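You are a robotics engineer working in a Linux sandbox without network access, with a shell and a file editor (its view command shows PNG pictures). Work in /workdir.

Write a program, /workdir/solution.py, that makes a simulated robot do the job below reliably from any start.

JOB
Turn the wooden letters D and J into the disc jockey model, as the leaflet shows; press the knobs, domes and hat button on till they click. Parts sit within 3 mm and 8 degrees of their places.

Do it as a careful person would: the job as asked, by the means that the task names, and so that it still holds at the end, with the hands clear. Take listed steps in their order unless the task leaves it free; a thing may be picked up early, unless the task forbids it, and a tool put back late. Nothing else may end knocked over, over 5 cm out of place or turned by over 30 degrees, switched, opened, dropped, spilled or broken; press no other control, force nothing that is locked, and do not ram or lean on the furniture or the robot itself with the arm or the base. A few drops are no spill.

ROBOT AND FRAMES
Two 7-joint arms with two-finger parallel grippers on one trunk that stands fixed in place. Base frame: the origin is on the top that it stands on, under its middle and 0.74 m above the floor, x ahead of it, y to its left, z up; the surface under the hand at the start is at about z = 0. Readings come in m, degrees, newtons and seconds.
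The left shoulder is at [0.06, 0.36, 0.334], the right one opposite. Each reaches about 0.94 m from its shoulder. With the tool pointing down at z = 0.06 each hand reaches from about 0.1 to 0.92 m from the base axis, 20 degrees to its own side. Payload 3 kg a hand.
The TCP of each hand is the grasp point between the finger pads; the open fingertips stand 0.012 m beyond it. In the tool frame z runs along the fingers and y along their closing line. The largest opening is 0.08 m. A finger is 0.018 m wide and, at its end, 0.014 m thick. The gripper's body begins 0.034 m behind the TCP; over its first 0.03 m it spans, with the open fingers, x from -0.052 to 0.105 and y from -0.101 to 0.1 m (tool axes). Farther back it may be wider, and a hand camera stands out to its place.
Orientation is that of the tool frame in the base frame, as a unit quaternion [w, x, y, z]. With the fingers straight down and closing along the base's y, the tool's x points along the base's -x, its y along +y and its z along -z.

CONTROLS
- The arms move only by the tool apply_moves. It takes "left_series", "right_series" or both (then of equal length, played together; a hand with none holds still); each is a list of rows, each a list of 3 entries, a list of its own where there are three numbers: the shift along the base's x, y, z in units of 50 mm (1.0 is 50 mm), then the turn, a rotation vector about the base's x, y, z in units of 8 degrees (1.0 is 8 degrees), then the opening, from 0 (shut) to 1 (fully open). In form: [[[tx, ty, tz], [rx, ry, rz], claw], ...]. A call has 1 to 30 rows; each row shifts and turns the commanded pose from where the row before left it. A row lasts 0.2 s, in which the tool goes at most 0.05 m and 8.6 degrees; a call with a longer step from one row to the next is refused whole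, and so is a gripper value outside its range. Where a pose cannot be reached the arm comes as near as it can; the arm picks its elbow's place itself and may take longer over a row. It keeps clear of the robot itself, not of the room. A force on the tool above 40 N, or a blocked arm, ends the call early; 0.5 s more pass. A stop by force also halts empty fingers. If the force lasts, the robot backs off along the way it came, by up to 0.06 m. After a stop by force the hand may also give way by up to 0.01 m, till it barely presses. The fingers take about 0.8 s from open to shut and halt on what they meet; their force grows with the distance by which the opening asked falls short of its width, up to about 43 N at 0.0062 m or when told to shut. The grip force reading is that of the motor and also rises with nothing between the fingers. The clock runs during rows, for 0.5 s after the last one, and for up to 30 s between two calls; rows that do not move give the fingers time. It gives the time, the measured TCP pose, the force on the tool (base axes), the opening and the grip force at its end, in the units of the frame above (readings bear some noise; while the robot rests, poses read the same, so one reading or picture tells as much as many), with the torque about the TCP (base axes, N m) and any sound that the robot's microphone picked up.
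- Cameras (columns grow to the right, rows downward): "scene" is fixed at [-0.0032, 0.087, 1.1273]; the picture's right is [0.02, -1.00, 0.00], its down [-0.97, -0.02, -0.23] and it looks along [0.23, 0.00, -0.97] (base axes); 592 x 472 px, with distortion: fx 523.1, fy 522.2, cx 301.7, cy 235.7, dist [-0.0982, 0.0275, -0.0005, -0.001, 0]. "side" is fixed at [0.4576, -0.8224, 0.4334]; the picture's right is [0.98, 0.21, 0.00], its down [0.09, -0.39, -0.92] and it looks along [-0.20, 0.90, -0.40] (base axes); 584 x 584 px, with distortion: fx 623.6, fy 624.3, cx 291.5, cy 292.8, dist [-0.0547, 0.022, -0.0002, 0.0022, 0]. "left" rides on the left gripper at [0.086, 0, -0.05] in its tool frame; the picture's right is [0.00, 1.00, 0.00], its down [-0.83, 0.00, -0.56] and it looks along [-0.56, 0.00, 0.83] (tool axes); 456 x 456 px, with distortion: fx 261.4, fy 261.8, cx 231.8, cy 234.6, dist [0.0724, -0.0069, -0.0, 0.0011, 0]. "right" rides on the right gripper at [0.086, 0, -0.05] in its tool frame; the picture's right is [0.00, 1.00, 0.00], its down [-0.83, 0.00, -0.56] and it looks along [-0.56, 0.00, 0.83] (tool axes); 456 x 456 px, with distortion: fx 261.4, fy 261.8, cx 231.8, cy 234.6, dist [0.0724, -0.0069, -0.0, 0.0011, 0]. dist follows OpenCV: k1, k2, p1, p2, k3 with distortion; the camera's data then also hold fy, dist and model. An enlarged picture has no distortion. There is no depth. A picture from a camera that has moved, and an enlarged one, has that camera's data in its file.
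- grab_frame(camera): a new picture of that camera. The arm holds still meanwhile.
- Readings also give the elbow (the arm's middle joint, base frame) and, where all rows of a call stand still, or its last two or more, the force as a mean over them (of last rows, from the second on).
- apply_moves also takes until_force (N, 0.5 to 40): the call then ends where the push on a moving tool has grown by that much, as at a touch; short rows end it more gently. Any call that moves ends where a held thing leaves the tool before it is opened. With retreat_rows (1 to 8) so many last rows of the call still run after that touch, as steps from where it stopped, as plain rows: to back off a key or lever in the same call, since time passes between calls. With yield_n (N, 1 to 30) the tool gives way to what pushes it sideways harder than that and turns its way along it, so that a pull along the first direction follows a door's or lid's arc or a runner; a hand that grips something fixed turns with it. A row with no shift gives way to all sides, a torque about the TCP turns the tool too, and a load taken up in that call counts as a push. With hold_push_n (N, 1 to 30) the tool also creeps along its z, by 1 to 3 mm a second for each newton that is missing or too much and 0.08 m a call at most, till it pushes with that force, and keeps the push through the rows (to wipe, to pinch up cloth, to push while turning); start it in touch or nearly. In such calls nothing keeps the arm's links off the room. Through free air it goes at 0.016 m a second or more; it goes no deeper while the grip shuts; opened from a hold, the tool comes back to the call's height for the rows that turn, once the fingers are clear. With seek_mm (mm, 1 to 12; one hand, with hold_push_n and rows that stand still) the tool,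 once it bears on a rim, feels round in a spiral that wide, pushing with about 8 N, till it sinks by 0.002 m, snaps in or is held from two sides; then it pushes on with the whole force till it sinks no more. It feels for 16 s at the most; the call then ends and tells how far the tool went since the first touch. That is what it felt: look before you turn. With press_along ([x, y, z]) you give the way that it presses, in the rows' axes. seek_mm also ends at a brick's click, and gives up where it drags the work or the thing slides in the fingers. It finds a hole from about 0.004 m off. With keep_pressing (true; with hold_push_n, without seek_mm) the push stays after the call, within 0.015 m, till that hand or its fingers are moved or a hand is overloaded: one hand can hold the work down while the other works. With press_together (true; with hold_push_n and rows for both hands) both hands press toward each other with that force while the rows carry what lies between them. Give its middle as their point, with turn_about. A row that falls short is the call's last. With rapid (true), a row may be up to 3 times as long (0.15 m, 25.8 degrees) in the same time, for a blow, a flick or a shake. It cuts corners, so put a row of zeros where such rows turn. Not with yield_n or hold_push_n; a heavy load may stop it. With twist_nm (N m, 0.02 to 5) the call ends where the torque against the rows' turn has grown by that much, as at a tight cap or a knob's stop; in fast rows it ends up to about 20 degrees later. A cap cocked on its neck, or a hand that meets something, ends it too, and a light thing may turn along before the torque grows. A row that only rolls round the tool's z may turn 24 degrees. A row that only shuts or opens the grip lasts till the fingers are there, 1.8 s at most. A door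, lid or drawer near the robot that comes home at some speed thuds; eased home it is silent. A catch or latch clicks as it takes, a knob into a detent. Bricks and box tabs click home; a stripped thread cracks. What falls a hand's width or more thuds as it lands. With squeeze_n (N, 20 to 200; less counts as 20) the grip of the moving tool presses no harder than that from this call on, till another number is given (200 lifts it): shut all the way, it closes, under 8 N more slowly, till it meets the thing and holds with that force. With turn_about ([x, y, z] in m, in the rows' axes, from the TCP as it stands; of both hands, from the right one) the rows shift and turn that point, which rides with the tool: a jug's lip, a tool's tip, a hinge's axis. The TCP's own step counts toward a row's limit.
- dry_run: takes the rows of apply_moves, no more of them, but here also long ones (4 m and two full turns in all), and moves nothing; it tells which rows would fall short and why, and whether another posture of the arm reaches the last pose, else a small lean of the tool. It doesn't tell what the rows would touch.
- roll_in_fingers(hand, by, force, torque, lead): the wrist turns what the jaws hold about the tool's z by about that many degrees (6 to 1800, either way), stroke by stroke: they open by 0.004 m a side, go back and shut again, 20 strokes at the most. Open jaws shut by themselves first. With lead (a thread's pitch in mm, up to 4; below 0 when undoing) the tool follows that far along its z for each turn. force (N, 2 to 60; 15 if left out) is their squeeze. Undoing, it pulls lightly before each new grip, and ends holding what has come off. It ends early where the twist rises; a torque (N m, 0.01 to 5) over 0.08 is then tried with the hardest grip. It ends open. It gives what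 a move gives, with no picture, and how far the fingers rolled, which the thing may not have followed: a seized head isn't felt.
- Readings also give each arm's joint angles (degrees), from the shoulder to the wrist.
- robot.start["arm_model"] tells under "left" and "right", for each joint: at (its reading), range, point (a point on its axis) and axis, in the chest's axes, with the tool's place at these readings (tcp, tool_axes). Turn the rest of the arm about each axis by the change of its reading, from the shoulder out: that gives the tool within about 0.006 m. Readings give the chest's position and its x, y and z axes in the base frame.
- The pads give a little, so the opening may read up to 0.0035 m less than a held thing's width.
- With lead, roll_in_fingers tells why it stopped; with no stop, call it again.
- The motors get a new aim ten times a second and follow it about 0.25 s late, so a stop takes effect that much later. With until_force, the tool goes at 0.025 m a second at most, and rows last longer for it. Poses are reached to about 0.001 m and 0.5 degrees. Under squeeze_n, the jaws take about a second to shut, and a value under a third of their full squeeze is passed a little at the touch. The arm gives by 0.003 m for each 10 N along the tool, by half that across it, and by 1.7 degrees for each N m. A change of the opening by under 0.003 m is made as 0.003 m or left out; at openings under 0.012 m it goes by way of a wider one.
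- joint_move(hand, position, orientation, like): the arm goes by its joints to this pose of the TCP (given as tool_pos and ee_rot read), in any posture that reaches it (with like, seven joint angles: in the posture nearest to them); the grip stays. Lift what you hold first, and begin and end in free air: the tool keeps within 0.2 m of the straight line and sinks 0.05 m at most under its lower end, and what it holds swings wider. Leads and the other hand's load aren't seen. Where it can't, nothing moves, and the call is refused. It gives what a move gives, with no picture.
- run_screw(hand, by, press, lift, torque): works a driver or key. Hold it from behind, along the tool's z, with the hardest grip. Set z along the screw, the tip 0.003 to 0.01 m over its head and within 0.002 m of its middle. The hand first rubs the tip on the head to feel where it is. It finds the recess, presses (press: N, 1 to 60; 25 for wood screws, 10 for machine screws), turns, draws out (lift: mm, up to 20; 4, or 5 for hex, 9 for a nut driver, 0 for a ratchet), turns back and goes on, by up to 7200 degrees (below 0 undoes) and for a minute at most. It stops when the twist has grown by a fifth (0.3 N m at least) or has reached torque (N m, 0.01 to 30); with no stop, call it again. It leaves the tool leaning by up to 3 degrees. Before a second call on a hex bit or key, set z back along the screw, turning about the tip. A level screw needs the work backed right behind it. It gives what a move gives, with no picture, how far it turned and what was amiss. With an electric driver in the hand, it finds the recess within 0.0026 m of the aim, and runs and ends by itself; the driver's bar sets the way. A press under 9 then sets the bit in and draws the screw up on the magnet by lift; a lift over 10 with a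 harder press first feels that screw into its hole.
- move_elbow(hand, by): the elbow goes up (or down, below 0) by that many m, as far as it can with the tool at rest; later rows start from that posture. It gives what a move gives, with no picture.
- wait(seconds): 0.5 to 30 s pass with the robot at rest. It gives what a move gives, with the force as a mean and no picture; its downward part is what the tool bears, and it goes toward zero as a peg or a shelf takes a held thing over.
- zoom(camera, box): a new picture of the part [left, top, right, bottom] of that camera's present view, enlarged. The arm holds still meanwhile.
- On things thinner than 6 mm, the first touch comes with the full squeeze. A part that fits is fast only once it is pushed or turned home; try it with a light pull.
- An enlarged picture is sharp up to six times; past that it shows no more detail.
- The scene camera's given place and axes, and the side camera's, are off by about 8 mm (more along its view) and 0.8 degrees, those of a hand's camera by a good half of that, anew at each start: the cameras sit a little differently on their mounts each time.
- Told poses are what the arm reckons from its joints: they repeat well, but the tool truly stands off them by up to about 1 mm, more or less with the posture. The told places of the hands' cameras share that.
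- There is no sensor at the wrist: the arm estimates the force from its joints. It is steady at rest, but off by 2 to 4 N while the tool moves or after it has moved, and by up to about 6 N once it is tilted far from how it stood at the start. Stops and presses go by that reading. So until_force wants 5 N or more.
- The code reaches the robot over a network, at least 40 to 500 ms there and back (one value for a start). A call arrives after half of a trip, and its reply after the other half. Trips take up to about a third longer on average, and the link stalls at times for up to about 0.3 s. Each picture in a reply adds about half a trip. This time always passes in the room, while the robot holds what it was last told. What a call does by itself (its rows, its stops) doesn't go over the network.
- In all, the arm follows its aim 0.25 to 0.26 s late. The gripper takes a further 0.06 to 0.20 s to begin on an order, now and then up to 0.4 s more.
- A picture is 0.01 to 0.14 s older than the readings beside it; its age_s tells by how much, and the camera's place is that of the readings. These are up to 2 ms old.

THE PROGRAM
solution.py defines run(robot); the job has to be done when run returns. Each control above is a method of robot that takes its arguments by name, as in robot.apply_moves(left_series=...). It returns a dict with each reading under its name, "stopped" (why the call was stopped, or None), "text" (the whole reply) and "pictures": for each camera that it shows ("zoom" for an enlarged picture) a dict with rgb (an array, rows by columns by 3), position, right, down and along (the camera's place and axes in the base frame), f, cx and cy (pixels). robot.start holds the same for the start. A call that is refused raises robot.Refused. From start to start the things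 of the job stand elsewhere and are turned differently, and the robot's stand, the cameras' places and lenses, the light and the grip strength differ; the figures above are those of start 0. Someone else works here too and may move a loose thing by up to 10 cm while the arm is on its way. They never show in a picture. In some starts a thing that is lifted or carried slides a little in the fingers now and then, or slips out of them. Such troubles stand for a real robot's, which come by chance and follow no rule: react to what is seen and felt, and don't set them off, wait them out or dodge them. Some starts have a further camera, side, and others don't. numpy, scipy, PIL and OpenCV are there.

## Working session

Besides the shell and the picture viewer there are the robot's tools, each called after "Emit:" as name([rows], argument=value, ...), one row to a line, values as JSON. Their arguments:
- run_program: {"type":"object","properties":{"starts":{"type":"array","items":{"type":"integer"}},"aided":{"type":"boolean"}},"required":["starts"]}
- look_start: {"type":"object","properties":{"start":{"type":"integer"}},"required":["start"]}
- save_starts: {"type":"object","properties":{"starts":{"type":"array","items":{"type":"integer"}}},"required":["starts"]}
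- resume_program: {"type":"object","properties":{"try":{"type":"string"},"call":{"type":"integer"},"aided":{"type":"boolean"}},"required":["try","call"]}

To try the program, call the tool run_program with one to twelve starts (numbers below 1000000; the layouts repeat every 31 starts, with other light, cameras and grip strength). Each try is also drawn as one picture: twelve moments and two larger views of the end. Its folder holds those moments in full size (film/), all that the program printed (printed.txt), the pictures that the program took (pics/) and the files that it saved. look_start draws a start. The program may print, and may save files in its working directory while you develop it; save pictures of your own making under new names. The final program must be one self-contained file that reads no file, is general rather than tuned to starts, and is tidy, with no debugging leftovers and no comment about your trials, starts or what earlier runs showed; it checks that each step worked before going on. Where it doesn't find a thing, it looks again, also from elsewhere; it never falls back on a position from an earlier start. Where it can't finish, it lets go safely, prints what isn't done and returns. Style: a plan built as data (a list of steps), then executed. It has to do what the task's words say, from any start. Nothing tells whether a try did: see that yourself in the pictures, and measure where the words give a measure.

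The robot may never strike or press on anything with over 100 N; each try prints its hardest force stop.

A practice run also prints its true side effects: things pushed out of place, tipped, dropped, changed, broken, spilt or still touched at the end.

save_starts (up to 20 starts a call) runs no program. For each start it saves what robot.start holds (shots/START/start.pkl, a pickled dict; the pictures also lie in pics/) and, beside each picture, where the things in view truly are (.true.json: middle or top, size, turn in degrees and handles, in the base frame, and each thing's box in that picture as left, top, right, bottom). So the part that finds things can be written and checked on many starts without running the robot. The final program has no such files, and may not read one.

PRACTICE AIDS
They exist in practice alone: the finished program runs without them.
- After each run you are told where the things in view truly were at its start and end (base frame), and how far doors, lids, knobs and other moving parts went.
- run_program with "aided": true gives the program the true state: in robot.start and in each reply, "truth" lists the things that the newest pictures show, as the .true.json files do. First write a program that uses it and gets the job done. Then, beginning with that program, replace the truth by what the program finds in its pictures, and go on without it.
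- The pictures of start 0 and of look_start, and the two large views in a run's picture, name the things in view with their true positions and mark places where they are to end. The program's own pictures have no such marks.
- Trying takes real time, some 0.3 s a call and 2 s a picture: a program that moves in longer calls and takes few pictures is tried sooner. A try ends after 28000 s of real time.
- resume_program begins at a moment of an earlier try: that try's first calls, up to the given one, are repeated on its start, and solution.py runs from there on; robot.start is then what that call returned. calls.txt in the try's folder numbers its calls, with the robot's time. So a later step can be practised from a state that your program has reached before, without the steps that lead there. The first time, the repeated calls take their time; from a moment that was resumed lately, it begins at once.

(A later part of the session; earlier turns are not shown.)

View /workdir/tmp/a.png

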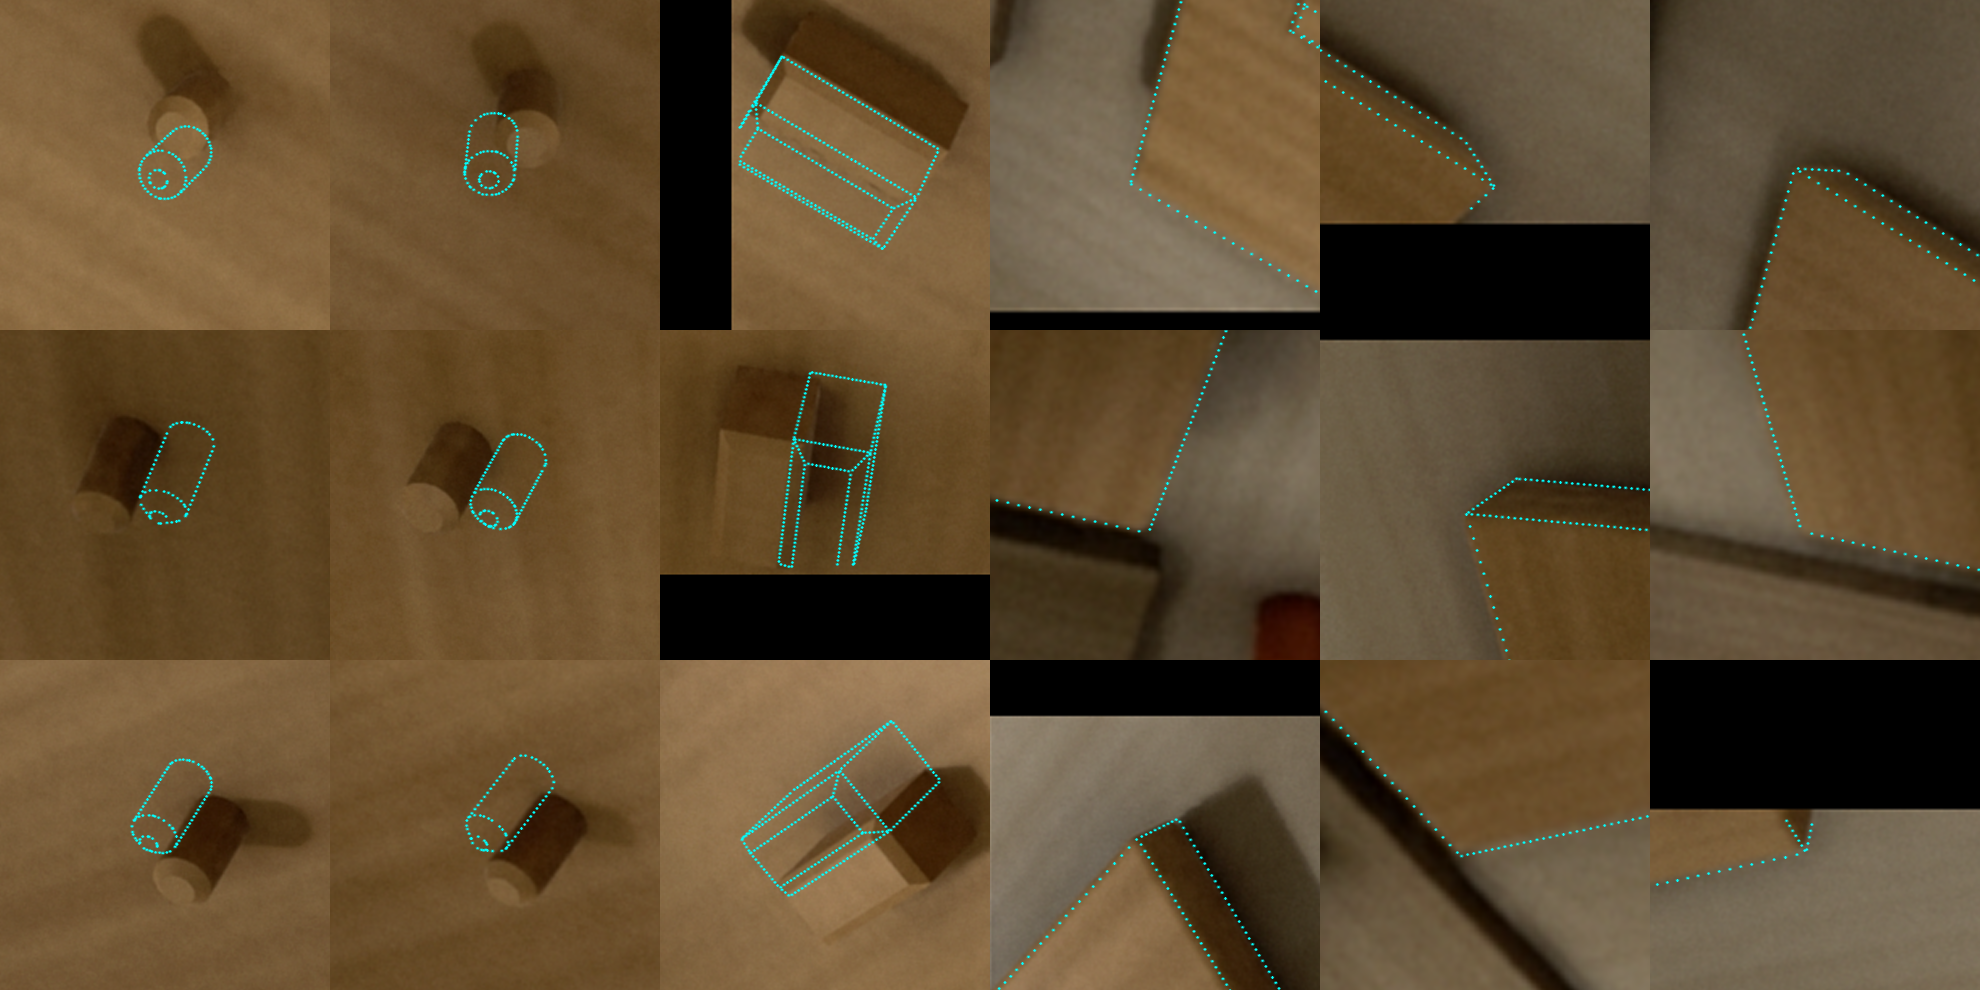

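```bash
cd /workdir; ls; wc -l src/*.py dev/*.py
```

```text
dev
pics
runs
shots
solution.py
src
start0
tmp
   108 src/10_geometry.py
    50 src/15_colours.py
   166 src/20_shapes.py
   156 src/25_kit.py
   121 src/30_arm.py
   153 src/35_space.py
   206 src/40_edges.py
    75 src/45_fit.py
    82 src/55_room.py
    83 src/57_hull.py
   142 src/58_search.py
   211 src/60_hand.py
   178 src/70_cell.py
    97 dev/ba.py
    35 dev/ba2.py
    17 dev/e1.py
    23 dev/e2.py
     6 dev/e3.py
    10 dev/e4.py
   122 dev/fake.py
    40 dev/fing.py
    25 dev/hooks.py
    83 dev/load.py
    37 dev/models.py
    33 dev/models2.py
     8 dev/mont.py
    14 dev/sim.py
    61 dev/x2.py
    46 dev/xlib.py
  2388 total
```

```bash
cd /workdir; cat src/10_geometry.py src/15_colours.py src/20_shapes.py src/25_kit.py
```

```text
import itertools
from dataclasses import dataclass, field
from functools import cached_property, lru_cache

import cv2
import numpy as np
from scipy import ndimage
from scipy.spatial import ConvexHull, cKDTree
from scipy.spatial.transform import Rotation

cv2.setNumThreads(0)

MM = 0.001
DEG = np.pi / 180
UP = np.array([0.0, 0.0, 1.0])


# ----------------------------------------------------------------------------
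# Frames
# ----------------------------------------------------------------------------

def frame(rot=None, pos=None):
    """A 4 x 4 pose (or a stack of them) from a rotation and a position."""
    rot = np.eye(3) if rot is None else np.asarray(rot, float)
    pos = np.zeros(3) if pos is None else np.asarray(pos, float)
    out = np.zeros(np.broadcast_shapes(rot.shape[:-2], pos.shape[:-1]) + (4, 4))
    out[..., :3, :3], out[..., :3, 3], out[..., 3, 3] = rot, pos, 1
    return out


def turn(axis, angle):
    """Rotation matrices about the x (0), y (1) or z (2) axis."""
    angle = np.asarray(angle, float)
    i, j = (axis + 1) % 3, (axis + 2) % 3
    out = np.zeros(angle.shape + (3, 3))
    out[..., axis, axis] = 1
    out[..., i, i] = out[..., j, j] = np.cos(angle)
    out[..., j, i] = np.sin(angle)
    out[..., i, j] = -out[..., j, i]
    return out


def inverse(pose):
    rot = np.swapaxes(pose[..., :3, :3], -1, -2)
    return frame(rot, -(rot @ pose[..., :3, 3:])[..., 0])


def carry(pose, points):
    """Points taken through a pose, or through each of a stack of poses."""
    points = np.asarray(points, float)
    if points.ndim == 1:
        return pose[..., :3, :3] @ points + pose[..., :3, 3]
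    return points @ np.swapaxes(pose[..., :3, :3], -1, -2) + pose[..., None, :3, 3]


def shifted(pose, by):
    return frame(pos=by) @ pose


def rot_of(vector):
    return Rotation.from_rotvec(vector).as_matrix()


def vector_of(rot):
    return Rotation.from_matrix(rot).as_rotvec()


def dot(a, b):
    return np.einsum('...i,...i->...', a, b)


def norm(v):
    return np.sqrt(dot(v, v))


def unit(v):
    v = np.asarray(v, float)
    return v / np.maximum(norm(v), 1e-12)[..., None]


def angle_between(a, b):
    return np.arccos(np.clip(dot(unit(a), unit(b)), -1, 1))


def rot_onto(a, b):
    """The least rotation that takes direction a to direction b."""
    axis = np.cross(unit(a), unit(b))
    if norm(axis) < 1e-9:
        axis = np.cross(a, [0.6, 0.8, 0.0] if abs(unit(a)[2]) > 0.5 else UP)
    return rot_of(unit(axis) * angle_between(a, b))


def gap(a, b):
    """Distance and angle between two poses."""
    cosine = (np.sum(a[..., :3, :3] * b[..., :3, :3], (-1, -2)) - 1) / 2
    return norm(a[..., :3, 3] - b[..., :3, 3]), np.arccos(np.clip(cosine, -1, 1))


def between(a, b, share):
    rot = rot_of(vector_of(b[:3, :3] @ a[:3, :3].T) * share) @ a[:3, :3]
    return frame(rot, a[:3, 3] + share * (b[:3, 3] - a[:3, 3]))


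def box_distance(points, low, high):
    """Signed distance from points to a box that lies along the axes."""
    out = np.maximum(low - points, points - high)
    return norm(np.maximum(out, 0)) + np.minimum(np.maximum.reduce(list(np.moveaxis(out, -1, 0))), 0)

# ----------------------------------------------------------------------------
# Colours
# ----------------------------------------------------------------------------

ANY_HUE = (-200, 560)
COLOURS = {  # ranges of hue, saturation and brightness
    'red': ((352, 368), (0.45, 1), (25, 999)), 'orange': ((12, 24), (0.5, 1), (45, 999)),
    'yellow': ((42, 58), (0.48, 1), (45, 999)), 'green': ((85, 140), (0.22, 1), (15, 999)),
    'teal': ((158, 195), (0.22, 1), (15, 999)), 'blue': ((212, 240), (0.36, 1), (20, 999)),
    'purple': ((258, 292), (0.3, 1), (20, 999)), 'pink': ((318, 346), (0.2, 0.75), (45, 999)),
    'white': (ANY_HUE, (0, 0.14), (100, 999)), 'black': (ANY_HUE, (0, 0.24), (0, 76)),
    'wood': ((27, 39), (0.38, 0.9), (30, 999)), 'grey': (ANY_HUE, (0, 0.25), (45, 200)),
    'hole': (ANY_HUE, (0, 1), (0, 999))}
COLOUR_INDEX = {name: i for i, name in enumerate(COLOURS)}
WHITE, BLACK, WOOD, GREY, HOLE, BACKDROP, UNSEEN = range(COLOUR_INDEX['white'], len(COLOURS) + 2)
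COLOUR_MIDDLES = np.mean(list(COLOURS.values()), -1).astype(np.float32)
COLOUR_SPANS = np.ptp(list(COLOURS.values()), axis=-1).astype(np.float32) / 2


def shades(rgb):
    """Hue, saturation and brightness; the saturation is damped in the dark, where it is mostly noise."""
    hsv = cv2.cvtColor(np.asarray(rgb, np.float32).reshape(1, -1, 3), cv2.COLOR_RGB2HSV).reshape(np.shape(rgb))
    hsv[..., 1] *= hsv[..., 2] / (hsv[..., 2] + 14 + np.maximum(40 - hsv[..., 2], 0))
    return hsv


def likeness(hsv, colour, slack=1.0):
    """From 0 to 1, how well shades pass for a colour."""
    off, span = np.abs(hsv - COLOUR_MIDDLES[colour]), COLOUR_SPANS[colour]
    off[..., 0] = np.minimum(off[..., 0], np.abs(360 - off[..., 0]))
    out = np.maximum(off - span, 0)
    square = (out[..., 0] / (0.3 * span[..., 0])) ** 2 + (out[..., 1] / 0.045) ** 2 + (out[..., 2] / 10) ** 2
    return np.exp(-0.5 * square / slack ** 2)


def paint_labels(rgb, window):
    """The paint that each pixel shows; all that is none counts as wood.

    White and black are judged against the surroundings within a window of so many pixels.
    """
    hsv = shades(rgb)
    levels = np.clip(hsv * [0, 255, 1], 1, 255).astype(np.uint8)
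    around = cv2.medianBlur(levels, min(int(window), 254) | 1).astype(np.float32)
    relative = hsv * np.clip(np.float32([1, 0.3 * 255, 140]) / around, np.float32([1, 0.65, 0.7]), np.float32([1, 2, 1.6]))
    likes = [likeness(hsv, colour) for colour in range(WHITE)] + [likeness(relative, WHITE)]
    relative[..., 1] = hsv[..., 1]
    likes += [likeness(relative, BLACK), np.full(hsv.shape[:-1], 0.6, np.float32)]
    return np.argmax(likes, 0).astype(np.uint8)



# ----------------------------------------------------------------------------
# Shapes: unions of convex pieces, given in millimetres
# ----------------------------------------------------------------------------

CREASE = 36 * DEG


def block(x, y, z):
    return np.array(list(itertools.product(x, y, z)), float)


def slab(width, depth, z):
    return block((-width / 2, width / 2), (-depth / 2, depth / 2), z)


def prism(outline, depth):
    """An outline in x and z, drawn out along y."""
    return np.array([(x, y, z) for x, z in outline for y in (-depth / 2, depth / 2)], float)


def band(outer, inner, depth):
    """The prisms between two lines that run side by side."""
    return [prism([outer[i], outer[i + 1], inner[i + 1], inner[i]], depth) for i in range(len(outer) - 1)]


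def arc(centre, radii, degrees):
    angles = np.asarray(degrees) * DEG
    return list(np.c_[np.cos(angles), np.sin(angles)] * radii + centre)


def lathe(profile, sides=32):
    """A profile of (radius, z) turned about z."""
    return np.vstack([turn(2, np.arange(sides) * 2 * np.pi / sides) @ [r, 0, z] for r, z in profile])


def peg(radius, z, height, bevel):
    return lathe([(radius, z), (radius, z + height - bevel), (radius - bevel, z + height)], 20)


def tenon(width, depth, z, height, bevel):
    return np.vstack([slab(width, depth, (z, z + height - bevel)),
                      slab(width - 2 * bevel, depth - 2 * bevel, (z + height,))])


def patch(radius, z, layer=1):
    """A round mark on a level face: above it, or below it for a negative layer."""
    return lathe([(radius, z), (radius, z + 0.03 * layer)], 24)


def upright(points, y):
    """Level marks stood up on the face at y, so that their y becomes z."""
    return np.c_[points[:, 0], y + np.sign(y) * points[:, 2], points[:, 1]]


def limb(path, radius):
    """A bent rod with mitred joints."""
    path = np.asarray(path, float)
    ways = unit(np.diff(path, axis=0))
    ring = lathe([(radius, 0)], 20) @ rot_onto(UP, ways[0]).T + path[0]
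    pieces = []
    for i, way in enumerate(ways):
        normal = unit(way + ways[min(i + 1, len(ways) - 1)])
        end = ring + ((path[i + 1] - ring) @ normal / (way @ normal))[:, None] * way
        pieces.append(np.vstack([ring, end]))
        ring = end
    return pieces


def ball(centre, radius):
    return lathe(arc((0, 0), radius, np.linspace(-78, 78, 8)), 16) + centre


class Shape:
    """Convex pieces, each of one colour, with what it takes to trace rays, list edges and test for contact."""

    def __init__(self, pieces):
        planes, edges, corners, triangles = [], [], [], []
        for index, (_, points) in enumerate(pieces):
            hull = ConvexHull(points * MM)
            normals = hull.equations[:, :3]
            face = np.argmax(normals @ normals.T > 1 - 1e-9, 1)
            planes.append(hull.equations[np.unique(face)])
            offset = sum(map(len, corners))
            for i, (simplex, neighbours) in enumerate(zip(hull.simplices, hull.neighbors)):
                edges += [(*(np.delete(simplex, k) + offset), index, *normals[i], *normals[j])
                          for k, j in enumerate(neighbours) if i < j and face[i] != face[j]]
            corners.append(points * MM)
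            triangles.append(np.c_[hull.simplices + offset, np.full(len(normals), index), normals])
        self.colours = np.array([COLOUR_INDEX[colour] for colour, _ in pieces])
        self.planes = np.vstack(planes).astype(np.float32)
        self.starts = np.cumsum([0] + [len(p) for p in planes[:-1]])
        self.plane_piece = np.repeat(np.arange(len(planes)), [len(p) for p in planes])
        self.corners = np.vstack(corners)
        self.triangles = np.vstack(triangles)
        self.low, self.high = self.corners.min(0), self.corners.max(0)
        self.centre = (self.low + self.high) / 2
        self.radius = norm(self.corners - self.centre).max()
        self.edge_ends, self.edge_normals, self.sharp = self.outer_edges(np.array(edges))

    def outer_edges(self, edges):
        """The edges on the outside, with the normals on their two sides and whether they show as a line."""
        ends, piece, normals = edges[:, :2].astype(int), edges[:, 2].astype(int), edges[:, 3:].reshape(-1, 2, 3)
        middles = self.corners[ends].mean(1)
        cosine = np.sum(normals[:, 0] * normals[:, 1], 1)[:, None, None]
        probes = middles[:, None] + 0.15 * MM * unit(cosine * normals - normals[:, ::-1]) + 0.01 * MM * normals
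        heights = probes @ self.planes[:, :3].T + self.planes[:, 3]
        depths = np.maximum.reduceat(heights, self.starts, -1)
        buried, cover = depths.min(-1) < 0, depths.argmin(-1)
        goes_on = (self.plane_piece == cover[..., None]) & (normals @ self.planes[:, :3].T > -0.99)
        normals = np.where(buried[..., None], self.planes[np.where(goes_on, heights, -1).argmax(-1), :3], normals)
        colours = self.colours[np.where(buried, cover, piece[:, None])]
        cosine = np.sum(normals[:, 0] * normals[:, 1], 1)
        sharp = (cosine < np.cos(CREASE)) | (colours[:, 0] != colours[:, 1])
        outside = np.nonzero(~buried.all(1) & (sharp | (cosine < 0.9999)))[0]
        twins = cKDTree(middles[outside]).query_pairs(0.1 * MM, output_type='ndarray')
        outside = np.delete(outside, twins[:, 1])
        return ends[outside], normals[outside], sharp[outside]

    @cached_property
    def cloud(self):
        return self.surface(np.clip(self.radius / 14, 2 * MM, 12 * MM))[0]

    @cached_property
    def skin(self):
        return self.surface(np.clip(self.radius / 12, 1.2 * MM, 12 * MM))

    def depth(self, points):
        """How far points lie outside the shape (less than the true distance off its corners; below 0 inside)."""
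        heights = np.asarray(points, np.float32) @ self.planes[:, :3].T + self.planes[:, 3]
        return np.maximum.reduceat(heights, self.starts, -1).min(-1)

    def trace(self, origin, rays):
        """Where rays from one origin first meet the shape: the multiple of the ray (infinite on a miss) and the plane."""
        heights = self.planes[:, :3] @ np.float32(origin) + self.planes[:, 3]
        closing = (self.planes[:, :3] / -np.where(heights == 0, 1e-9, heights)[:, None]) @ rays.T.astype(np.float32)
        front = (heights >= 0)[:, None]
        entry = np.where(front, closing, np.inf)
        enter = np.minimum.reduceat(entry, self.starts)
        leave = np.maximum.reduceat(np.where(front, 0, closing), self.starts)
        enter[enter <= leave] = 0
        piece = enter.argmax(0)
        with np.errstate(divide='ignore'):
            return 1 / enter.max(0), np.where(self.plane_piece[:, None] == piece, entry, np.inf).argmin(0)

    def surface(self, step):
        """Points about a step apart on the outside, corners and sharp edges first, with normals and colours."""
        rng = np.random.default_rng(0)
        a, b, c = self.corners[self.triangles[:, :3].astype(int)].transpose(1, 0, 2)
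        area = norm(np.cross(b - a, c - a)) / 2
        rim = norm(b - a) + norm(c - a) + norm(c - b)
        owner = np.repeat(np.arange(len(a)), (area * 6 / step ** 2 + rim * 2 / step).astype(int) + 3)
        weights = rng.dirichlet((1, 1, 1), len(owner))
        weights[::2] *= 1 - np.eye(3)[rng.integers(3, size=len(weights[::2]))]
        first = np.searchsorted(owner, np.arange(len(a)))
        for k in range(3):
            weights[first + k] = np.eye(3)[k]
        weights /= weights.sum(1, keepdims=True)
        order = np.argsort((weights > 0).sum(1), kind='stable')
        points = np.einsum('nk,knj->nj', weights, np.array([a, b, c])[:, owner])[order]
        normals, piece = self.triangles[owner[order], 4:], self.triangles[owner[order], 3].astype(int)
        outside = np.concatenate([self.depth(p) for p in np.array_split(points + 2e-4 * normals, 8)]) > 1e-4
        points, normals, piece = points[outside], normals[outside], piece[outside]
        keep = np.unique(np.round((points - self.centre) / step), axis=0, return_index=True)[1]
        return points[keep], normals[keep], self.colours[piece[keep]]


# ----------------------------------------------------------------------------
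# The kit. A part's frame lies in the mouth of its socket, with z up and -y to the front.
# ----------------------------------------------------------------------------

ROUND = 24
X, Y, Z = np.eye(3)
STAGE_TOP = 18


@dataclass(eq=False)
class Kind:
    """A sort of thing: its look, how many turns about z leave it the same, and where fingers can pinch it."""
    pieces: list
    turns: int = 1
    pinches: list = ()  # (closing axis, width, places), in millimetres

    @cached_property
    def shape(self):
        return Shape(self.pieces)

    @cached_property
    def volume(self):
        return sum(ConvexHull(points * MM).volume for colour, points in self.pieces if colour == self.pieces[0][0])

    @property
    def colour(self):
        return COLOUR_INDEX[self.pieces[0][0]]

    @property
    def symmetries(self):
        return frame(turn(2, np.arange(self.turns) * 2 * np.pi / self.turns))


@dataclass(eq=False)
class Body:
    kind: Kind
    pose: np.ndarray

    @property
    def shape(self):
        return self.kind.shape

    @cached_property
    def centre(self):
        return carry(self.pose, self.shape.centre)

    @property
    def cloud(self):
        return carry(self.pose, self.shape.cloud)

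    def moved(self, by):
        return Body(self.kind, by @ self.pose)


def painted(colour, *pieces):
    return [(colour, piece) for piece in pieces]


def both_sides(piece, by=(0, 0, 0)):
    return [(piece + by) * [side, 1, 1] for side in (1, -1)]


def round_socket(radius):
    return painted('hole', patch(radius + 1.1, 0, -1))


def slot(width, depth):
    return painted('hole', slab(width + 2.2, depth + 2.2, (-0.03, 0)))


def round_rod(start, end, share):
    """Pinches all round a rod of 10 mm."""
    start, end = np.array(start, float), np.array(end, float)
    ring = turn(2, np.arange(6) * 30 * DEG) @ X @ rot_onto(UP, end - start).T
    return [(axis, 10, [start + share * (end - start)]) for axis in ring]


def cone(radius, z, rim, dot):
    return [(colour, upright(patch(r, 0, layer) + (0, z, 0), -20))
            for colour, r, layer in (('grey', radius, 1), ('black', radius - rim, 2), ('grey', dot, 3))]


def letter_j():
    bend = np.linspace(180, 270, 7)
    outer = [(-23, 27)] + arc((-9, 14), 14, bend) + arc((9, 14), 14, bend + 90) + [(23, 45)]
    inner = [(-11, 27)] + arc((-6, 18), 5, bend) + arc((6, 18), 5, bend + 90) + [(11, 45)]
    return band(outer, inner, 20) + [block((-14, 23), (-10, 10), (45, 54))]


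def letter_d():
    bend = np.linspace(0, 180, 17)
    outer, inner = arc((0, 8.8), (26, 25.9), bend), arc((0, 10), (14.1, 15.1), bend)
    return band(outer, inner, 20) + [prism([(-26, 0), (26, 0), outer[0], inner[0], inner[-1], outer[-1]], 20)]


def headband():
    outer = [(34, -42)] + arc((0, -25.7), (34, 34.3), np.linspace(0, 77, 9))
    inner = [(28.5, -42)] + arc((0, -25.7), (28.5, 28.7), np.linspace(0, 75, 9))
    cup = lathe([(11, 28.5), (13, 30.5), (13, 37.5), (10, 40.5)], 24)[:, ::-1] - 50 * Z
    return [half for piece in band(outer, inner, 12) + [cup] for half in both_sides(piece)]


def toy_arm(path):
    return (painted('green', slab(16, 18, (0, 13))) + painted('wood', *limb(path, 5), ball(path[-1], 6))
            + slot(7, 7))


REACHING_PATH = [(-3.4, -11.2, 6), (-14, -26, 6), (-15.2, -48, 6)]
RAISED_PATH = [(10.9, 0, 7), (22.8, 0, 9.7), (24.9, 0, 12.4), (24, 0, 38)]

STAGE = Kind(painted('wood', slab(250, 160, (0, STAGE_TOP)), *both_sides(peg(3, STAGE_TOP, 10, 1.2), (43, -37, 0)),
                     *(tenon(18, 8, STAGE_TOP, 11, 1.2) + (x, 30, 0) for x in (-96, 0, 96))))
LEG = Kind(painted('white', lathe([(12, 0), (12, 39)])) + painted('wood', peg(3, 39, 21.5, 1.2)) + round_socket(3),
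           ROUND, [(X, 24, [(0, 0, z) for z in (30, 20, 10)])])
DESK = Kind(painted('yellow', slab(136, 54, (0, 9.7))) + painted('wood', tenon(8, 18, 9.7, 7.2, 1.2))
            + painted('hole', *both_sides(patch(3.25, 9.7), 43 * X), *both_sides(patch(4.2, 0, -1), 43 * X)),
            2, [(Y, 54, [(x, 0, 5) for x in (0, 20, 45)]), (Z, 10, [(58, 0, 5), (20, 18, 5), (20, -18, 5)])])
RECORD = Kind(painted('black', lathe([(21, 0), (21, 9)], 48)) + painted('yellow', patch(8.1, 9))
              + painted('black', patch(4.5, 9, 2)), ROUND, [(X, 42, [(0, 0, 4.5)]), (Z, 9, [(14, 0, 4.5)])])
MIXER = Kind(painted('purple', slab(28, 48, (0, 14)))
             + painted('wood', *(peg(2.5, 14, 7, 1) + y * Y for y in (-13, 13))) + slot(8, 18),
             2, [(Y, 48, [(0, 0, 7)]), (X, 28, [(0, 0, 7), (0, 14, 7)])])
KNOB = Kind(painted('orange', lathe([(7, 0), (7, 13.5), (5.5, 15)])) + round_socket(2.5),
            ROUND, [(X, 14, [(0, 0, 9), (0, 0, 5)])])
TROUSERS = Kind(painted('blue', slab(38, 24, (0, 46))) + painted('wood', tenon(18, 8, 46, 10, 1.2)) + slot(18, 8)
                + painted('white', *(shoe for y in (-12, 12) for shoe in both_sides(upright(np.vstack(
                    [patch(3, 0) + (x, 4, 0) for x in (4.5, 15)]), y)))),
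                2, [(X, 38, [(0, 0, z) for z in (36, 23, 10)]),
                    (Y, 24, [(x, 0, z) for x in (0, 10) for z in (36, 23, 10)])])
SHIRT = Kind(painted('green', prism([(19, 0), (36, 17), (36, 24), (-36, 24), (-36, 17), (-19, 0)], 24),
                     slab(35, 24, (24, 39)))
             + painted('wood', tenon(14, 8, 39, 9, 1.1), *both_sides(tenon(7, 7, 24, 10, 1.1), 27 * X)) + slot(18, 8),
             2, [(Y, 24, [(0, 0, 30), (0, 0, 19), (0, 0, 8), (22, 0, 16)]), (X, 72, [(0, 0, 20.5)])])
REACHING_ARM = Kind(toy_arm(REACHING_PATH), 1, [(X, 16, [(0, 1, 7)]), (Z, 13, [(0, 1, 6.5)])]
                    + round_rod(*REACHING_PATH[:2], 0.45) + round_rod(*REACHING_PATH[1:], 0.45))
RAISED_ARM = Kind(toy_arm(RAISED_PATH), 1, [(Y, 18, [(0, 0, 7), (3, 0, 7)]), (Z, 13, [(-2, 0, 6.5)])]
                  + round_rod(*RAISED_PATH[2:], 0.5))
HEAD = Kind(painted('orange', *letter_j()) + painted('wood', tenon(14, 8, 54, 7, 1.2)) + slot(14, 8), 1,
            [(Y, 20, [(0, 0, 49), (16, 0, 47), (17, 0, 30), (0, 0, 7), (-16, 0, 17)]), (X, 46, [(0, 0, 20)])])
HAT = Kind(painted('red', *letter_d()) + painted('wood', tenon(7, 7, 34, 9, 1), peg(2.5, 43, 7, 1)) + slot(14, 8), 2,
           [(Y, 20, [(0, 0, 29), (18, 0, 16), (0, 0, 5)]), (X, 52, [(0, 0, 5)])])
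HEADPHONES = Kind(painted('teal', slab(18, 16, (0, 8.7)), *headband()) + painted('hole', slab(7.6, 7.6, (-0.03, 8.73))),
                  2, [(Y, 16, [(0, 0, 4.5)]), (Y, 12, [(22, 0, -3.5), (31, 0, -26)]), (X, 5.5, [(31.2, 0, -27)]),
                      (unit(X + Z), 6, [(22, 0, -3.5)]), (X, 12, [(34.5, 0, -50)]), (Y, 26, [(34, 0, -50)])])
BUTTON = Kind(painted('white', lathe([(7.5, 0), (7.5, 11.5), (6, 13)])) + round_socket(2.5),
              ROUND, [(X, 15, [(0, 0, 7)])])
SPEAKER = Kind(painted('black', slab(44, 40, (0, 62))) + painted('wood', peg(3, 62, 8, 1.2)) + slot(18, 8)
               + cone(16.1, 21, 2.3, 4.9) + cone(7.8, 47, 1.1, 2.4),
               1, [(axis, width, [(0, 0, z) for z in (50, 31, 12)]) for axis, width in ((X, 44), (Y, 40))])
DOME = Kind(painted('pink', lathe([(12, 0), (12, 13.4), (10.8, 18.5), (9, 21.2), (6.1, 24)]))
            + round_socket(3), ROUND, [(X, 24, [(0, 0, 8)])])

FINGER = Kind(painted('black', block((-8.8, 8.8), (0, 9.5), (-5.8, 9.5)))
              + painted('white', block((-8.8, 8.8), (9.5, 14.4), (-5.8, 9.5)), np.vstack(
                  [block((-8.4, 8.4), (8.2, 15.8), (-5.8,)), block((-12.2, 12.2), (20.5, 28.5), (-30,))])))
```

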